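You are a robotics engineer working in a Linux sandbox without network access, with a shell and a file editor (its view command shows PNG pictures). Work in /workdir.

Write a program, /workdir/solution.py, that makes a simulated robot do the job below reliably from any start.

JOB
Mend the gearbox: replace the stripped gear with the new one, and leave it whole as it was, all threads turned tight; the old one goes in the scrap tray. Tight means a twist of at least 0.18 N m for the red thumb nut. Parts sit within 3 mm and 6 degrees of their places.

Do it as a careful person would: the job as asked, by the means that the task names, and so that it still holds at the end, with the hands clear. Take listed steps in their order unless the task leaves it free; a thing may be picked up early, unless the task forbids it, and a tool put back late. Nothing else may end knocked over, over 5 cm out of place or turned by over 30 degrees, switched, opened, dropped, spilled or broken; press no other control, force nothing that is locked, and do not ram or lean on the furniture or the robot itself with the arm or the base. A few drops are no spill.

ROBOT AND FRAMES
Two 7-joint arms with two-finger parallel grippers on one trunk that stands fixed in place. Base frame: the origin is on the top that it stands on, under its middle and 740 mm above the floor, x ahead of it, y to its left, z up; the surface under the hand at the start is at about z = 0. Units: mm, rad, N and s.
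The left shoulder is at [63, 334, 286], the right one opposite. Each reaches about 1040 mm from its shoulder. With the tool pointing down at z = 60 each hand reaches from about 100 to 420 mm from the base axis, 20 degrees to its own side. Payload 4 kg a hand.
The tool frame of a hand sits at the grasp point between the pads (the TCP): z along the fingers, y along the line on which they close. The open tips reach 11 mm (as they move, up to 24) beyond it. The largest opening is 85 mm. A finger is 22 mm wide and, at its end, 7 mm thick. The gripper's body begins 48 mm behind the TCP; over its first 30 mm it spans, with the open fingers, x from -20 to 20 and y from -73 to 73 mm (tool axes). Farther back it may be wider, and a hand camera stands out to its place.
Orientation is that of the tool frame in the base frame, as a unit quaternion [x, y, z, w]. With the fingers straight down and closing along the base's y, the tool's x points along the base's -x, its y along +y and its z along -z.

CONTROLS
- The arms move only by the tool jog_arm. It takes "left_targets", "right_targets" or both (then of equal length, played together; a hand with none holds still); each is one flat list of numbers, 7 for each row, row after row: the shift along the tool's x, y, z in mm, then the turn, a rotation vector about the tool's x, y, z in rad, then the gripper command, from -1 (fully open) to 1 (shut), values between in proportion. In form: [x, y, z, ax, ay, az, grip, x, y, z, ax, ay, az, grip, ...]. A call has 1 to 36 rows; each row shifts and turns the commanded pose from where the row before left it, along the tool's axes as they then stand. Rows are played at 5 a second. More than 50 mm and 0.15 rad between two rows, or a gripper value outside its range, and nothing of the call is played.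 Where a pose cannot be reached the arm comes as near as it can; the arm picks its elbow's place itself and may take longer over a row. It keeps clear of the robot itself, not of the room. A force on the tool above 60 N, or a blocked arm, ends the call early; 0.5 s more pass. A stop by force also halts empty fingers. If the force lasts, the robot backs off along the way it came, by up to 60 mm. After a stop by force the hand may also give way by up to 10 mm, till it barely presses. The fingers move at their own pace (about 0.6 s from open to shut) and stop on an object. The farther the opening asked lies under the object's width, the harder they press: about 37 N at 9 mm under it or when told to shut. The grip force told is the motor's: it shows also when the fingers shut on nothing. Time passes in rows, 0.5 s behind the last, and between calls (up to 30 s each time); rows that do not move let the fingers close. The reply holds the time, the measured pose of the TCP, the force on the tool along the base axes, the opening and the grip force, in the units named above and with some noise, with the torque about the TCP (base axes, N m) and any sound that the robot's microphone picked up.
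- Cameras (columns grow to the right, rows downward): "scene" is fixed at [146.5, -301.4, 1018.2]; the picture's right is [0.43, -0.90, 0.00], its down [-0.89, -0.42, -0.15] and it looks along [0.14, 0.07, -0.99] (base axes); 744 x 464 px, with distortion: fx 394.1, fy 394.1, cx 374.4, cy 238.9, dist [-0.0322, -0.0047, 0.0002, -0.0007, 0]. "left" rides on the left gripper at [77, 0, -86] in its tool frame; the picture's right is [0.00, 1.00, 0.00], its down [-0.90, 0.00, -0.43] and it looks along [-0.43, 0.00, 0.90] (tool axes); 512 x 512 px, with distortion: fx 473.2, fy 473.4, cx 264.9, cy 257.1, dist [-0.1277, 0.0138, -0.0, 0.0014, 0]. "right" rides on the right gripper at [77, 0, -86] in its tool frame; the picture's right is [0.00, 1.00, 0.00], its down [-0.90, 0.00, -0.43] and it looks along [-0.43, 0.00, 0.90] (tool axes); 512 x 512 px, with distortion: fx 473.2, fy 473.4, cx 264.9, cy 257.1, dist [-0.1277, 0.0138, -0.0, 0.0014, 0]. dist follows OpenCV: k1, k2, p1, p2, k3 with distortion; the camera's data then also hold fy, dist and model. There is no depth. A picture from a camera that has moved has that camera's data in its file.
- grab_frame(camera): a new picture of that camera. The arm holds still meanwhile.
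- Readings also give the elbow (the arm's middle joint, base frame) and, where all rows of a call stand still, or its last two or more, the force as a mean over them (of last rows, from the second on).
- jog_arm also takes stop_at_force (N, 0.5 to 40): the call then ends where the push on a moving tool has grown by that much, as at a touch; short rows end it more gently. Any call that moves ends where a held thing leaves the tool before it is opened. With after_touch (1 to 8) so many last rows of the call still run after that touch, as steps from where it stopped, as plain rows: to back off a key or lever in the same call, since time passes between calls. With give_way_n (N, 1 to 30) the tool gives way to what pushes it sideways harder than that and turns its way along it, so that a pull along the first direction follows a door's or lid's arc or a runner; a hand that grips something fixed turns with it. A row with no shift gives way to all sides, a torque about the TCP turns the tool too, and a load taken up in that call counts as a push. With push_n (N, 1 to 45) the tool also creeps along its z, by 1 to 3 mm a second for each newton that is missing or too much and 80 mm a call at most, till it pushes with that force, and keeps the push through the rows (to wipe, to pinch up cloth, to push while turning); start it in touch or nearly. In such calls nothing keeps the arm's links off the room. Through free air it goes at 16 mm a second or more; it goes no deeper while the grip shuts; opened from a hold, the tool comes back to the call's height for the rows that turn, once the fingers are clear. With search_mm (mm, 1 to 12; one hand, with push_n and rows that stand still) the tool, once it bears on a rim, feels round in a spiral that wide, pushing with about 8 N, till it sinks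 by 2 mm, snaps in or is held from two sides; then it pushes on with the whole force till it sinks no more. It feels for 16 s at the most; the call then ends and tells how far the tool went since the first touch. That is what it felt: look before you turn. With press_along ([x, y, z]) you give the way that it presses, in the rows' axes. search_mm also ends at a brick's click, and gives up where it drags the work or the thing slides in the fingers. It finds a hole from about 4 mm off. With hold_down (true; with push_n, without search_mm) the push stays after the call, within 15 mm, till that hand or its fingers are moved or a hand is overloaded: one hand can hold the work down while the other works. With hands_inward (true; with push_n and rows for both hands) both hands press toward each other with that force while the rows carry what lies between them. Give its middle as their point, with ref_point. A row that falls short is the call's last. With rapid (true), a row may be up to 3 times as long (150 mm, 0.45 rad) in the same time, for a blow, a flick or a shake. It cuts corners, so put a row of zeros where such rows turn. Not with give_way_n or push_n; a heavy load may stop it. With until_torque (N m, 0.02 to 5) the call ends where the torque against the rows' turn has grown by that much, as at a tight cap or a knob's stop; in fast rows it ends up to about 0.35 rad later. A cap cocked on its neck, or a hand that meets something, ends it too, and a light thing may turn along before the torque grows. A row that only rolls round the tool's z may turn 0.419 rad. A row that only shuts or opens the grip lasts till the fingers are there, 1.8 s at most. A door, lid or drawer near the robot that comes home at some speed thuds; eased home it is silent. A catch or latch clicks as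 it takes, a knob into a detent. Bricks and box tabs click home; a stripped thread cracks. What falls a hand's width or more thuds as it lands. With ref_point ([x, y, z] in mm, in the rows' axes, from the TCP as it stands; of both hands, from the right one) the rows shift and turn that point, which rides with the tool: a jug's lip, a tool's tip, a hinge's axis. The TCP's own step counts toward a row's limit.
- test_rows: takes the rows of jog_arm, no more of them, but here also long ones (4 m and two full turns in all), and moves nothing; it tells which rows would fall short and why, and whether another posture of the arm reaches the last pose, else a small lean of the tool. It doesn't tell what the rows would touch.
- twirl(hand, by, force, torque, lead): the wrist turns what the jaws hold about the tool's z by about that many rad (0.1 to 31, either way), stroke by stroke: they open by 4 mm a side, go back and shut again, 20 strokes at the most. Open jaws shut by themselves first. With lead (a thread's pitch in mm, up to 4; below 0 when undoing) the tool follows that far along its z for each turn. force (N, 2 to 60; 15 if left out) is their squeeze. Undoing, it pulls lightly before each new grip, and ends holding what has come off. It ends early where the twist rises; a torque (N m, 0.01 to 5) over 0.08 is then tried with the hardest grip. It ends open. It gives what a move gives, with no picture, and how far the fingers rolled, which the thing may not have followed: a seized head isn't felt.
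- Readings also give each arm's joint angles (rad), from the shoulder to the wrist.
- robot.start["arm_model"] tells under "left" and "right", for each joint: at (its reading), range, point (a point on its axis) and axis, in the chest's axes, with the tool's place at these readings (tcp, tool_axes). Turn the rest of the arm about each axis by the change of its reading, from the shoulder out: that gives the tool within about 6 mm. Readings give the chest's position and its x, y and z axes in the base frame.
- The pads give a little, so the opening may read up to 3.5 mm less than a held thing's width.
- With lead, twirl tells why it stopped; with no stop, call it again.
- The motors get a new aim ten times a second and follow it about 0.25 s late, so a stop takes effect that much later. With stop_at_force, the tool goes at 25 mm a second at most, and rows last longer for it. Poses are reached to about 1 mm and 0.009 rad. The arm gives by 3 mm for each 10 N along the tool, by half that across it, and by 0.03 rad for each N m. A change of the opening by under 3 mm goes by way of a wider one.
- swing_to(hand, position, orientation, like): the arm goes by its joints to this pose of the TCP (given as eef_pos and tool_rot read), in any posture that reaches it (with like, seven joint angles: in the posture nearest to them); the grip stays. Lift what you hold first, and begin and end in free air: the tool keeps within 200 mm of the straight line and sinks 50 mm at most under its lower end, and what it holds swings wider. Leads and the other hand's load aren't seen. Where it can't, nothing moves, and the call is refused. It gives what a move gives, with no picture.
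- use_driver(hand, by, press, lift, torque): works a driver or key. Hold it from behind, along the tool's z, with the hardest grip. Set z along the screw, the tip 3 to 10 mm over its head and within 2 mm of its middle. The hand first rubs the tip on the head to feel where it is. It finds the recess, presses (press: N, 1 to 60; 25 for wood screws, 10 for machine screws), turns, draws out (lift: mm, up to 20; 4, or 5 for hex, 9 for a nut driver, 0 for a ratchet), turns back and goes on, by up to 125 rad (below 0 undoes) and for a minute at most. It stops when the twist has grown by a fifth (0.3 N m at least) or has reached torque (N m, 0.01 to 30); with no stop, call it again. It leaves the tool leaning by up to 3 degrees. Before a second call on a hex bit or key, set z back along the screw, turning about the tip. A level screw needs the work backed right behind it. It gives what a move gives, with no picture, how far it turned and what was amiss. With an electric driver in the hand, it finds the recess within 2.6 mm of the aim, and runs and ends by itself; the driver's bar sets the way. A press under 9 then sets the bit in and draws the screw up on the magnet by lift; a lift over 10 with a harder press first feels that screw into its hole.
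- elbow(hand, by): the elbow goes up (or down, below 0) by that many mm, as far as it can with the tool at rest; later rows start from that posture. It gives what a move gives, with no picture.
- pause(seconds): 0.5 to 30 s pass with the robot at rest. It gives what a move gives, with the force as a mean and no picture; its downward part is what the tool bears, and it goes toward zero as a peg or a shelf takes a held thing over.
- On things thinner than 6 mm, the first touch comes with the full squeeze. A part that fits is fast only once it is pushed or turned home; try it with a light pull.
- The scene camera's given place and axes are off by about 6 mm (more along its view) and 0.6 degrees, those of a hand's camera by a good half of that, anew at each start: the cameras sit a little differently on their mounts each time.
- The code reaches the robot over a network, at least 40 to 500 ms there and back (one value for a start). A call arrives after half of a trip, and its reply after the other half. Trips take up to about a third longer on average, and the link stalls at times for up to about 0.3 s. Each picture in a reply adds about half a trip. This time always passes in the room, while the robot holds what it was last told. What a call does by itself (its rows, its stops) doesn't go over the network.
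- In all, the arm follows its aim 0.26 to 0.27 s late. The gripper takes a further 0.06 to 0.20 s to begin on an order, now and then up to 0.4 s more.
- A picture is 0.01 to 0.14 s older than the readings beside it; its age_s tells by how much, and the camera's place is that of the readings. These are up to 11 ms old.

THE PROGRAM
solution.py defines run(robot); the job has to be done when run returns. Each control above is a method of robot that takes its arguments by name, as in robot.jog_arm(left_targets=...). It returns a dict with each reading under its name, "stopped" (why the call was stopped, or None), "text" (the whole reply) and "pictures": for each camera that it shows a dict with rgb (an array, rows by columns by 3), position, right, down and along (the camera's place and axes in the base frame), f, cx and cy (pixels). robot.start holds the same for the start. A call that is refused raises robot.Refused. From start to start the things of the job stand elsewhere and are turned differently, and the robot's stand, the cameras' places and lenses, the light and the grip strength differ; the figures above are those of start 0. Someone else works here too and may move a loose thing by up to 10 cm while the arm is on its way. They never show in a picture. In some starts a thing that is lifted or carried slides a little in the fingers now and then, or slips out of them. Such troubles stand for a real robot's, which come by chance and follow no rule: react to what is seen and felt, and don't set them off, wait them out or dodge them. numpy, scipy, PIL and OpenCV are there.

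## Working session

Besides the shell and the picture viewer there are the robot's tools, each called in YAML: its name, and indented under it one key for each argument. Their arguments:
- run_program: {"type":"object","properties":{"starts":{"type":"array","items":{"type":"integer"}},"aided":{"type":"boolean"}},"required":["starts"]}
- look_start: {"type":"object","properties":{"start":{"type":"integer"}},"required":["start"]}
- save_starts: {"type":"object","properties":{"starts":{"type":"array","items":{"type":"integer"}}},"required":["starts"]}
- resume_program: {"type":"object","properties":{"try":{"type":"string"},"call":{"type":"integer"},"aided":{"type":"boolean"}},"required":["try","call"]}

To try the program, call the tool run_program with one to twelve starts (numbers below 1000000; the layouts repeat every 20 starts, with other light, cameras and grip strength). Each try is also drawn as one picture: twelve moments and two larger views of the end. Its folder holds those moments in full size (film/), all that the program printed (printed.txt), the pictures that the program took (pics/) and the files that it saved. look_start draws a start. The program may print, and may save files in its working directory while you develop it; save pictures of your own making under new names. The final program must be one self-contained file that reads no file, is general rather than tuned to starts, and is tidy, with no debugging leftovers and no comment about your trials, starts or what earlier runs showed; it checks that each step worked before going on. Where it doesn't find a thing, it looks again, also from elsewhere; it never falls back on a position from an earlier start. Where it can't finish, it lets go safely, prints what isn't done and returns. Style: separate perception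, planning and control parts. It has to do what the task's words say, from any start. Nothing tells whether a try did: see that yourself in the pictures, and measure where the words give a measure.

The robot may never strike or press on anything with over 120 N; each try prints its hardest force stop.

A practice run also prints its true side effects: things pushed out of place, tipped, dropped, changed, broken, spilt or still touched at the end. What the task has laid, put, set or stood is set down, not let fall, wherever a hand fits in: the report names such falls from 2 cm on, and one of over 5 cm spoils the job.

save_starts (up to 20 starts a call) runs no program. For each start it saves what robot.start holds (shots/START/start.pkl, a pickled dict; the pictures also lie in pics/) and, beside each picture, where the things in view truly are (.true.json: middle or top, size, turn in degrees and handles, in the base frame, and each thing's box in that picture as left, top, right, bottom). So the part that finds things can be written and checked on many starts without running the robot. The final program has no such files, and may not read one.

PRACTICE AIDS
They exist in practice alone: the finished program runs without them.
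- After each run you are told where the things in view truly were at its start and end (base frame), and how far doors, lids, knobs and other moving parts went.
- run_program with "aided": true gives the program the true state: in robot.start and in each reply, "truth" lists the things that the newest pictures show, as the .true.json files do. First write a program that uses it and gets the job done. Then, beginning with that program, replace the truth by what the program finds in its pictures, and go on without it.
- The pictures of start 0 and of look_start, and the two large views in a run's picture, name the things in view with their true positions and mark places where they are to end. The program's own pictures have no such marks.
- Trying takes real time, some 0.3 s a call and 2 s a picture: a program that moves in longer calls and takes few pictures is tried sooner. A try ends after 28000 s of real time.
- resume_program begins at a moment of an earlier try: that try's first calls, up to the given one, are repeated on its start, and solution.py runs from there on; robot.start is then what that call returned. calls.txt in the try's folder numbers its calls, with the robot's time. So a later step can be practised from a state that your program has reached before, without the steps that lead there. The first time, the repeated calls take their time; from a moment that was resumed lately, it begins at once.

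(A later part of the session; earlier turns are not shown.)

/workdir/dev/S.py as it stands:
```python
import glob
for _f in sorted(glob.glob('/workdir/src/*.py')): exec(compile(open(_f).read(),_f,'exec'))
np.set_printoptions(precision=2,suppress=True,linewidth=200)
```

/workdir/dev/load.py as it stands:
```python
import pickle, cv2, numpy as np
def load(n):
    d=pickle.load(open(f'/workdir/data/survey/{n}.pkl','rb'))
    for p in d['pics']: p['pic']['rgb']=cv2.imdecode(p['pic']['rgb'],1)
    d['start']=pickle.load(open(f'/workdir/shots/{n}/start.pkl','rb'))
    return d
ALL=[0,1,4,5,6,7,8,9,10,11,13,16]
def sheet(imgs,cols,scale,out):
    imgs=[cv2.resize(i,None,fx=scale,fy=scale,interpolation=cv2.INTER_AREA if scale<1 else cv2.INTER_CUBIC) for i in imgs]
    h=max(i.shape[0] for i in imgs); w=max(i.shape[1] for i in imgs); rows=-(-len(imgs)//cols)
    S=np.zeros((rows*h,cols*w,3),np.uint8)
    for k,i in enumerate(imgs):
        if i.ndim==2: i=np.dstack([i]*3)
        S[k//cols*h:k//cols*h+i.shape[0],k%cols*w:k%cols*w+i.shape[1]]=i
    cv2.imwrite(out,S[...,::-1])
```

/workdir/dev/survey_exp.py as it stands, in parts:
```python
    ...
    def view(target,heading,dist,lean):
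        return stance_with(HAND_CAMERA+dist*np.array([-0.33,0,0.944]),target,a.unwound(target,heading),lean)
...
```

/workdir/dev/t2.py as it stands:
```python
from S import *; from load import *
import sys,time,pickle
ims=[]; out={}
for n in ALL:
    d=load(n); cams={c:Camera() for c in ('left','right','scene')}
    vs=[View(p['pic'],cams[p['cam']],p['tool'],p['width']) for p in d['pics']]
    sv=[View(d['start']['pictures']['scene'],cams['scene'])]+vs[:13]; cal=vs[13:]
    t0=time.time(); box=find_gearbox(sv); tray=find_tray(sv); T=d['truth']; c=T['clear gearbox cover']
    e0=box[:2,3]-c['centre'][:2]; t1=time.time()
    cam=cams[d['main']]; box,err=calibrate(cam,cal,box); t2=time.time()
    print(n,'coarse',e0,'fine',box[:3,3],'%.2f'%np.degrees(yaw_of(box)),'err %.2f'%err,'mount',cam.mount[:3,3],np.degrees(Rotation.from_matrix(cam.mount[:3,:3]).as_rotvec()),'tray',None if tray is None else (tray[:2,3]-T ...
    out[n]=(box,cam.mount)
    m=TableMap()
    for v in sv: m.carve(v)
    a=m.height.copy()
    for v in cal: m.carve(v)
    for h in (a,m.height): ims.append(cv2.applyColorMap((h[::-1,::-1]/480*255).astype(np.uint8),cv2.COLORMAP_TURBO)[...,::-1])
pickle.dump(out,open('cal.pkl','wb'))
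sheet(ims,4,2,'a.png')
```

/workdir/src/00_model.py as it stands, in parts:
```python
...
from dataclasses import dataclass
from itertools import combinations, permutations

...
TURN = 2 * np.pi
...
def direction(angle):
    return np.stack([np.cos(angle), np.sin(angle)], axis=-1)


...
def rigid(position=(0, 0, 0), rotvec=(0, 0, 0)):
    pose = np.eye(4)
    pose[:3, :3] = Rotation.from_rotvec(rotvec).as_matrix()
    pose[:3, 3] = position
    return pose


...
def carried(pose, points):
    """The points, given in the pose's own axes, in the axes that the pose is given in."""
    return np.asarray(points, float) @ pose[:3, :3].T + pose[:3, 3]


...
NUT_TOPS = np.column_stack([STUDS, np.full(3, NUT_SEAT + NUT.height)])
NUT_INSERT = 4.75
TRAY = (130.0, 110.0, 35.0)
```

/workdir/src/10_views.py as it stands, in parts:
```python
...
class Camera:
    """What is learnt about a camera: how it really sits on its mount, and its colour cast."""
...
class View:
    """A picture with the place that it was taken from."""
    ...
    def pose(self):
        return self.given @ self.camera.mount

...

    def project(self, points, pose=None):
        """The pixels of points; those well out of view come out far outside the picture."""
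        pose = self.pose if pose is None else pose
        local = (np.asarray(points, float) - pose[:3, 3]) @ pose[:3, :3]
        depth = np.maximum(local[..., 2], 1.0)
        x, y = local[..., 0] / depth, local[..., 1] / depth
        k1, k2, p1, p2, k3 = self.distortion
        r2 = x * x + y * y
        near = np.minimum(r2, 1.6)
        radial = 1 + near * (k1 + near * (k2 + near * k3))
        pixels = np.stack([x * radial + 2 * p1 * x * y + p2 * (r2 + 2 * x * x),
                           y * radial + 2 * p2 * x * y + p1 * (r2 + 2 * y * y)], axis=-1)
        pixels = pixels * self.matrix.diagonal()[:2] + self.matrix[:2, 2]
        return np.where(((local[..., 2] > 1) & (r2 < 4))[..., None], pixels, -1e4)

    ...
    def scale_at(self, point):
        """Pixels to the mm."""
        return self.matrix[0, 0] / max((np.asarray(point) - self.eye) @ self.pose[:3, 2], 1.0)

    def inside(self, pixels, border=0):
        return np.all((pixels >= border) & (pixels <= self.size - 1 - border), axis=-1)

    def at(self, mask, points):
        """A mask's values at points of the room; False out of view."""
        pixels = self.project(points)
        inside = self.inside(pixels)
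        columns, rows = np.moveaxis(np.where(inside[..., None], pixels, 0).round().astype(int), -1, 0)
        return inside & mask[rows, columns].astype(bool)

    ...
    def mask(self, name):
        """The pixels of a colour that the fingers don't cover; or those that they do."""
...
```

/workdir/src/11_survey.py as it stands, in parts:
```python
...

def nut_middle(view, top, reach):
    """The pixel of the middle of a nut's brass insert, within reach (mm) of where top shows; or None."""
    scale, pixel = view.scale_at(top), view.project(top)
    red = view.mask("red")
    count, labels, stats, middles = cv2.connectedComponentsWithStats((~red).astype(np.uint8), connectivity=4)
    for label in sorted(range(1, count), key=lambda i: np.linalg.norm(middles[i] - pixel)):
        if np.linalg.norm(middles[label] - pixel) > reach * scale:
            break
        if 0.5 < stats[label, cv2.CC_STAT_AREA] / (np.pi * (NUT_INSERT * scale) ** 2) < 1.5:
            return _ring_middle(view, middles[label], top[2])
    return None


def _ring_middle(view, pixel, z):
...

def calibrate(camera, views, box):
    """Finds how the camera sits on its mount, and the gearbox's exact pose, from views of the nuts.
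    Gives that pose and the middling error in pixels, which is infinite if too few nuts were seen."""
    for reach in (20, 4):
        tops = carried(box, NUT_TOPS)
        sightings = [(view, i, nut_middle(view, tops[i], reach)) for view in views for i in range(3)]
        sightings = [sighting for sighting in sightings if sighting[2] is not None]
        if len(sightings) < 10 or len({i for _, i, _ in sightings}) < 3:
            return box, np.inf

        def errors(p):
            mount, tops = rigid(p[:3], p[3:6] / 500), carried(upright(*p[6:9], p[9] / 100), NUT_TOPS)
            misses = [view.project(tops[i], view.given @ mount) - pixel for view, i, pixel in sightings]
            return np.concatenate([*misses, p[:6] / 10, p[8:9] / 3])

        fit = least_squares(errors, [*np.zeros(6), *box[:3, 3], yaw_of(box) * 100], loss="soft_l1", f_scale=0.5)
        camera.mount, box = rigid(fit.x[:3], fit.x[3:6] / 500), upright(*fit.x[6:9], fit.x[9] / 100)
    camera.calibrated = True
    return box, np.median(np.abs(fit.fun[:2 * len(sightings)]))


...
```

View /workdir/dev/a.png

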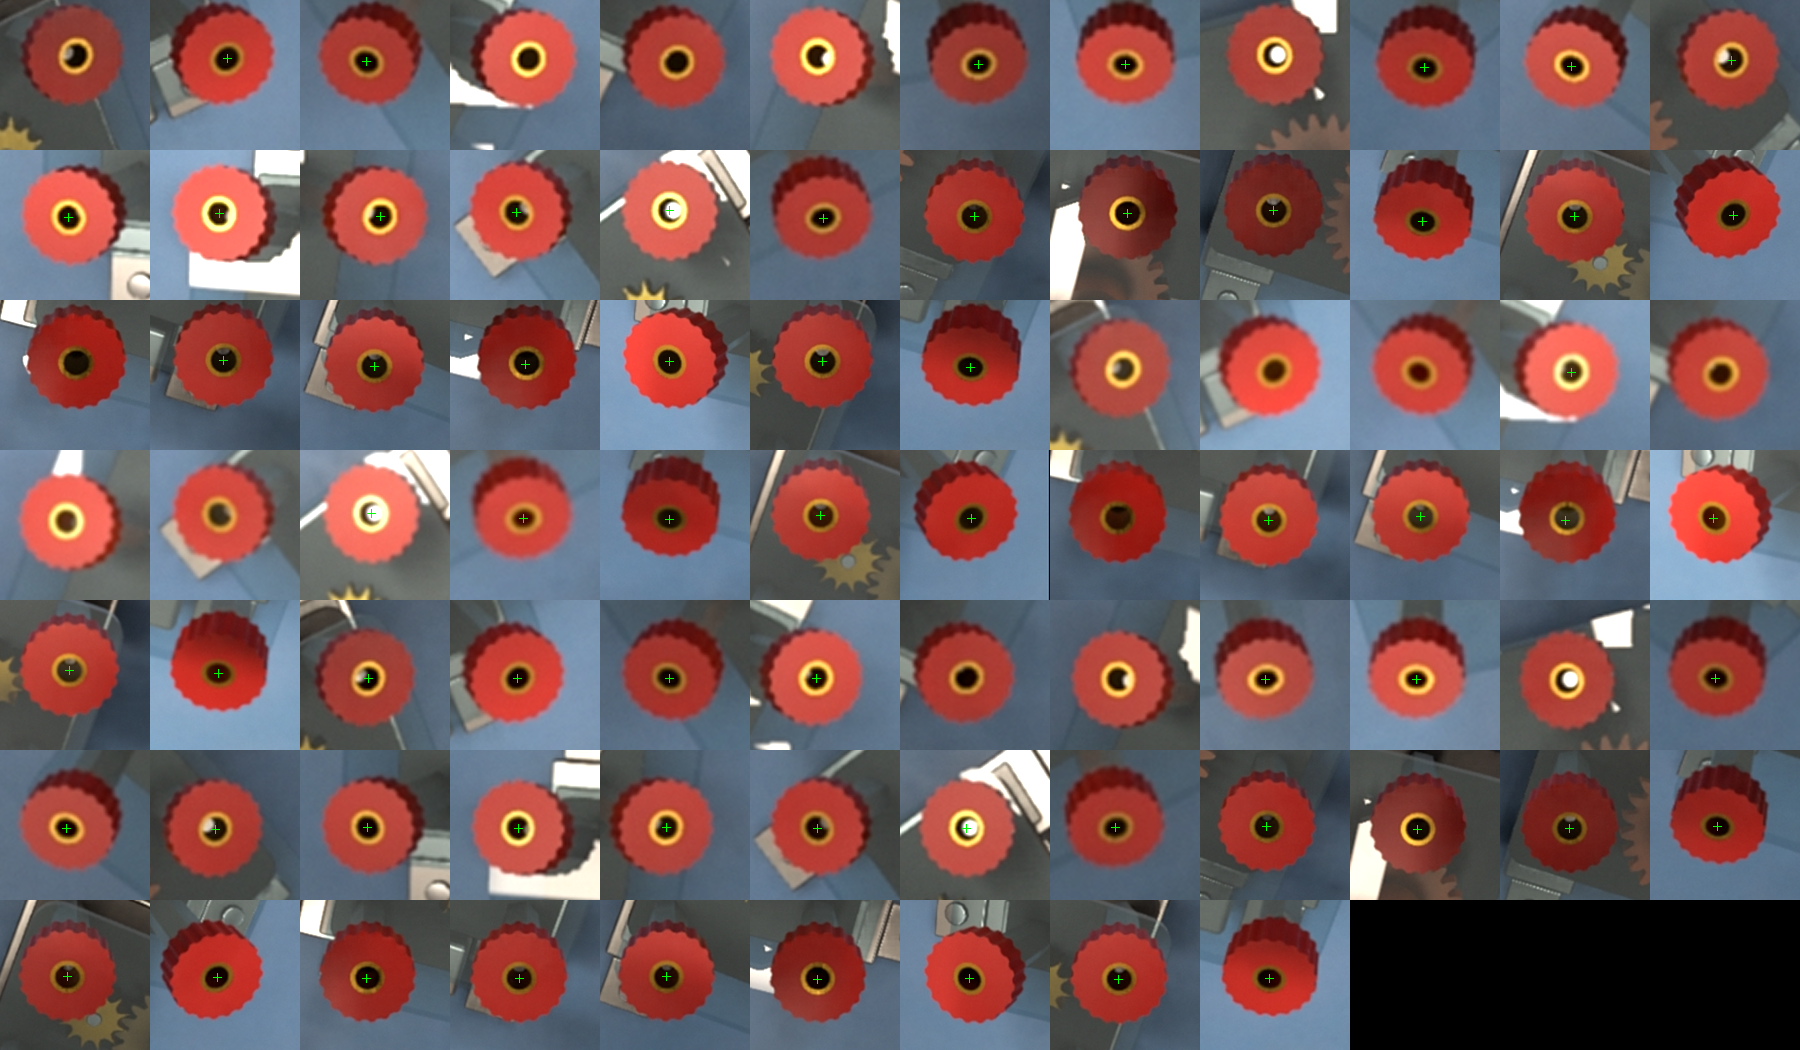

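```bash
cd /workdir; cat > src/11_fit.py <<'E'


class Outline:
    """Edges of a part in its own frame, as short arcs: points and outward normals, each arcs x 5 x 3.
    Arcs with the same ring number belong to one edge, which blur may show a little wider or narrower."""

    def __init__(self, points, normals, rings):
        self.points, self.normals, self.rings = points, normals, rings

    @classmethod
    def circle(cls, radius, z, arcs=12, middle=(0, 0)):
        angles = (np.arange(arcs)[:, None] + np.linspace(0.1, 0.9, 5)) * TURN / arcs
        normals = np.dstack([direction(angles), np.zeros_like(angles)])
        return cls(radius * normals + [*middle, z], normals, np.zeros(arcs, int))

    def __add__(self, other):
        return Outline(np.vstack([self.points, other.points]), np.vstack([self.normals, other.normals]),
                       np.append(self.rings, other.rings + self.rings.max(initial=-1) + 1))

    def __getitem__(self, chosen):
        return Outline(self.points[chosen], self.normals[chosen], self.rings[chosen])

    def shown(self, view, pose):
        """The arcs that are in the picture and not behind the fingers."""
        points = carried(pose, self.points)
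        return self[(view.inside(view.project(points), 4) & ~view.at(view.mask("fingers"), points)).all(axis=1)]

    def pixels(self, view, pose):
        """Where the points show, their normals in the picture, and the pixels to the mm along those."""
        points, normals = carried(pose, self.points), self.normals @ pose[:3, :3].T
        pixels = view.project(points)
        along = view.project(points + 0.1 * np.cross(pose[:3, 2], normals)) - pixels
        across = np.stack([-along[..., 1], along[..., 0]], axis=-1)
        across /= np.linalg.norm(across, axis=-1, keepdims=True) + 1e-9
        scale = 10 * np.sum((view.project(points + 0.1 * normals) - pixels) * across, axis=-1)
        return pixels, across * np.sign(scale)[..., None], np.abs(scale)


def edge_contrast(view, pixels, normals):
    """How strongly the colour steps across each arc, for any number of sets of arcs."""
    flat = pixels.reshape(-1, *pixels.shape[-3:]).reshape(-1, pixels.shape[-3] * 5, 2).astype(np.float32)
    slopes = [cv2.remap(slope, flat[..., 0], flat[..., 1], cv2.INTER_LINEAR).reshape(*pixels.shape[:-1], 3)
              for slope in view.slopes]
    return np.linalg.norm((slopes[0] * normals[..., :1] + slopes[1] * normals[..., 1:]).mean(axis=-2), axis=-1)


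def search_outline(view, outline, pose, reach, axes=None):
    """The pose, shifted by up to reach along two axes, at which the outline lies best on edges."""
    axes = pose[:3, :2].T if axes is None else np.asarray(axes)
    pixels, normals, _ = outline.pixels(view, pose)
    step = max(0.4, 1 / view.scale_at(pose[:3, 3]))
    span = np.arange(-reach, reach + step / 2, step)
    shifts = np.stack(np.meshgrid(span, span), axis=-1).reshape(-1, 2)
    shifts = shifts[np.linalg.norm(shifts, axis=1) <= reach] @ axes
    points = carried(pose, outline.points)
    scores = np.concatenate([
        np.tanh(edge_contrast(view, view.project(points + some[:, None, None]), normals) / 0.15).mean(axis=1)
        for some in np.array_split(shifts, len(shifts) // 1000 + 1)])
    return rigid(shifts[np.argmax(scores)]) @ pose


def fit_outline(view, outline, pose_of, spreads, faint=0.02):
    """Fits pose_of(parameters), each expected within its spread of 0, to the edges in the view.
    Gives the parameters and the share of the arcs that then lie on an edge."""
    parameters, widenings = np.zeros(len(spreads)), np.zeros(outline.rings.max(initial=0) + 1)
    if len(outline.rings) < 4:
        return parameters, 0.0
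    for window in (3.0, 2.0, 1.5):
        pixels, normals, scale = outline.pixels(view, pose_of(parameters))
        offsets = np.linspace(-window, window, 25)[:, None] + widenings[outline.rings] * scale.mean(axis=1)
        contrast = edge_contrast(view, pixels + offsets[..., None, None] * normals, normals)
        peaks = (contrast[1:-1] > contrast[:-2]) & (contrast[1:-1] >= contrast[2:]) & (contrast[1:-1] > faint)
        appeal = peaks * contrast[1:-1] * np.hanning(31)[4:-4, None]
        best, found = np.argmax(appeal, axis=0) + 1, peaks.any(axis=0)
        seen = offsets[best, np.arange(len(best))]

        def errors(values):
            moved = view.project(carried(pose_of(values[:len(spreads)]), outline.points)) - pixels
            misses = np.sum(moved * normals, axis=-1).mean(axis=1) - seen
            misses += values[len(spreads):][outline.rings] * scale.mean(axis=1)
            return np.concatenate([misses * found, 0.3 * values[:len(spreads)] / spreads, 4 * values[len(spreads):]])

        fit = least_squares(errors, [*parameters, *widenings], loss="cauchy", f_scale=0.6, max_nfev=15,
                            x_scale=[*spreads, *np.full(len(widenings), 0.2)])
        parameters, widenings = fit.x[:len(spreads)], fit.x[len(spreads):]
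    return parameters, np.mean(found & (np.abs(fit.fun[:len(found)]) < 0.8))
E
git mv 2>/dev/null; mv src/11_survey.py src/12_survey.py; python3 - <<'E'
p='/workdir/src/12_survey.py'; s=open(p).read()
a=s.index('def nut_middle'); b=s.index('def calibrate')
s=s[:a]+'''def nut_middle(view, top, reach):
    """The pixel of the middle of a nut's brass insert, within reach (mm) of where top shows; or None."""
    insert = Outline.circle(3.2, 0) + Outline.circle(4.75, 0)
    if len(Outline.circle(10, 0).shown(view, rigid(top)).rings) < 12:
        return None
    start = search_outline(view, insert, rigid(top), reach)
    shift, share = fit_outline(view, insert, lambda p: start @ rigid((*p, 0)), (2, 2))
    middle = start @ rigid((*shift, 0))
    is_red = view.at(view.mask("red"), carried(middle, Outline.circle(8.5, 0).points)).mean() > 0.8
    return view.project(middle[:3, 3]) if share > 0.6 and is_red else None


'''+s[b:]
s=s.replace("for reach in (20, 4):","for reach in (14, 2):")
open(p,'w').write(s)
p='/workdir/src/10_views.py'; s=open(p).read()
s=s.replace('''    def project(self''','''    @cached_property
    def slopes(self):
        """How the logarithm of each colour changes from column to column, and from row to row."""
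        levels = np.log(cv2.GaussianBlur(self.image, (0, 0), 0.8) + 20)
        return cv2.Sobel(levels, -1, 1, 0, scale=1 / 8), cv2.Sobel(levels, -1, 0, 1, scale=1 / 8)

    def project(self''')
open(p,'w').write(s)
p='/workdir/src/00_model.py'; s=open(p).read()
s=s.replace("from itertools","from functools import cached_property\nfrom itertools").replace("NUT_INSERT = 4.75\n","")
open(p,'w').write(s)
E
cd dev; python3 t2.py
```

```text
0 coarse [-5.4 -3.6] fine [ 259.68 -167.03    0.75] -44.97 err 0.16 mount [ 1.15 -0.43  4.3 ] [-0.04  0.25  0.14] tray (array([-1.91, -5.9 ]), 0) 0.4 2.4
1 coarse [5.3  5.53] fine [ 214.22 -252.44    0.12] -90.06 err 0.19 mount [0.27 1.98 4.56] [-0.21  0.05  0.1 ] tray (array([3.26, 1.22]), -1) 0.4 2.1
4 coarse [-1.75 -2.05] fine [ 215.84 -301.94   -0.62] -89.93 err 0.15 mount [1.39 1.35 2.99] [ 0.    0.03 -0.02] tray (array([1.18, 2.01]), 0) 0.4 1.3
5 coarse [-0.96 -4.71] fine [ 215.1 -251.7    0.5] -90.02 err 0.16 mount [ 1.52 -0.01 -1.09] [0.11 0.14 0.07] tray (array([4.27, 3.85]), 0) 0.4 2.1
6 coarse [8.41 5.62] fine [ 224.55 -132.42    0.22] -44.97 err 0.17 mount [ 5.53 -0.08 -2.25] [-0.2  -0.2   0.32] tray (array([1.18, 0.73]), 0) 0.4 2.3
7 coarse [-5.93  2.88] fine [216.44  47.87  -0.34] -90.03 err 0.14 mount [-3.8  -0.64  4.92] [-0.12 -0.1  -0.3 ] tray (array([ 6.73, -4.99]), 0) 0.4 2.5
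8 coarse [ 4.68 -3.61] fine [ 215.51 -302.66    0.35] -89.99 err 0.15 mount [-0.19 -0.27  5.14] [-0.21  0.11  0.06] tray (array([8.87, 3.31]), 0) 0.3 1.3
9 coarse [0.31 2.41] fine [214.18  48.32  -0.26] -90.04 err 0.18 mount [ 1.13 -2.1   4.97] [-0.5   0.06 -0.04] tray (array([6.52, 3.63]), 0) 0.4 2.3
10 coarse [ 3.65 -2.64] fine [165.64  97.29  -0.74] -90.03 err 0.17 mount [ 4.22 -0.5  -3.87] [-0.48 -0.28 -0.25] tray (array([5.93, 9.43]), 0) 0.4 2.3
11 coarse [-0.33  4.86] fine [ 259.5  -166.77    0.15] -45.05 err 0.12 mount [-0.14 -0.51  2.1 ] [-0.04  0.15 -0.35] tray (array([-0.07, -3.94]), 0) 0.4 2.3
13 coarse [-0.13  1.49] fine [215.82 148.05  -0.12] -90.06 err 0.15 mount [ 1.04  0.34 -3.37] [ 0.33 -0.34  0.44] tray (array([2.92, 2.31]), 1) 0.4 2.3
16 coarse [-3.13 -3.32] fine [255.08 165.12  -0.71] -134.98 err 0.11 mount [ 3.28 -2.38 -9.19] [-0.17  0.19  0.05] tray (array([7.31, 4.02]), 0) 0.4 2.2
```

View /workdir/dev/a.png

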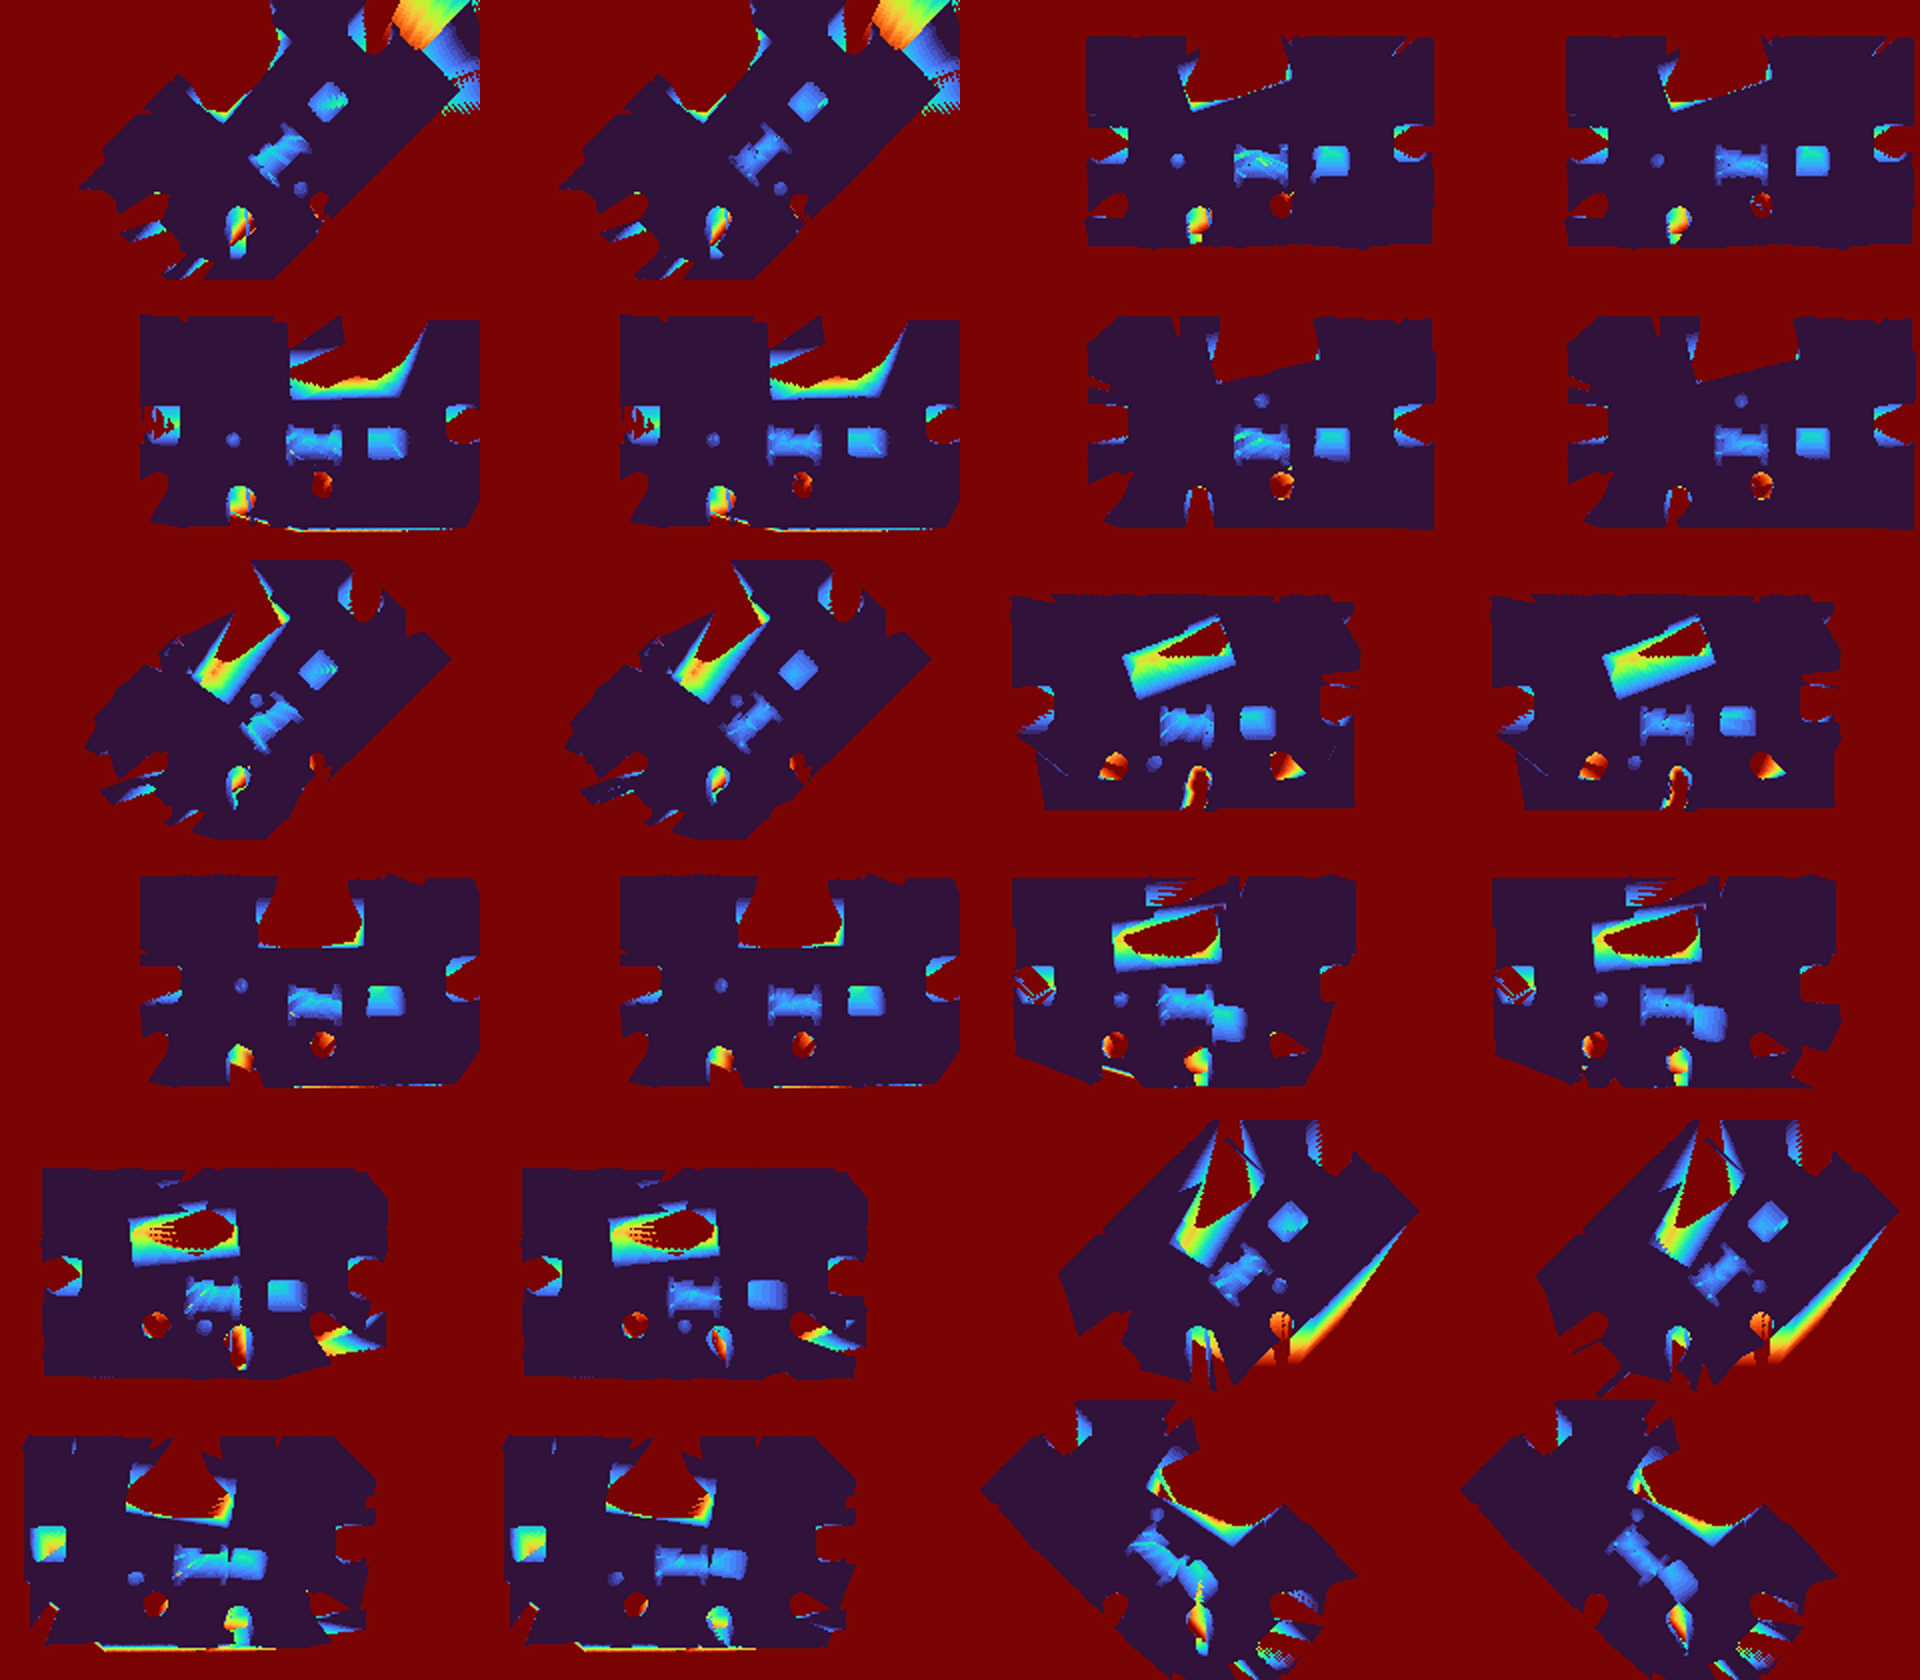

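```bash
cd /workdir/dev; cat >> load.py <<'E'
def ortho(v,pose,z,hx,hy,ppm,grid=10,gain=1.4):
    xs=np.arange(-hx,hx,1/ppm); ys=np.arange(hy,-hy,-1/ppm); X,Y=np.meshgrid(xs,ys)
    P=np.dstack([X,Y,np.full_like(X,z)])@pose[:3,:3].T+pose[:3,3]; px=v.project(P).astype(np.float32)
    im=np.clip(cv2.remap(v.image,px[...,0],px[...,1],cv2.INTER_CUBIC)*gain,0,255).astype(np.uint8)
    if grid:
        for x in np.arange(-(hx//grid)*grid,hx,grid):
            for y in np.arange(-(hy//grid)*grid,hy,grid):
                cv2.circle(im,(int(round((x+hx)*ppm)),int(round((hy-y)*ppm))),2 if x%50==0 and y%50==0 else 1,(255,255,0) if x%50==0 and y%50==0 else (0,255,0),-1)
    return im
E
cat > t4.py <<'E'
from S import *; from load import *
import pickle
C=pickle.load(open('cal.pkl','rb')); ims=[]
d=load(13); cam=Camera(); box,cam.mount=C[13]
vs=[View(p['pic'],cam,p['tool'],p['width']) for p in d['pics'][13:]]
for i,z in ((1,20),(5,20),(1,3),(5,3)):
    ims.append(ortho(vs[i],box,z,130,100,3.6,gain=1.1)); print(carried(np.linalg.inv(box),vs[i].eye))
sheet(ims,2,1,'a.png')
E
python3 t4.py
```

```text
[  3.7   25.15 372.88]
[-12.88 -20.73 363.29]
[  3.7   25.15 372.88]
[-12.88 -20.73 363.29]
```

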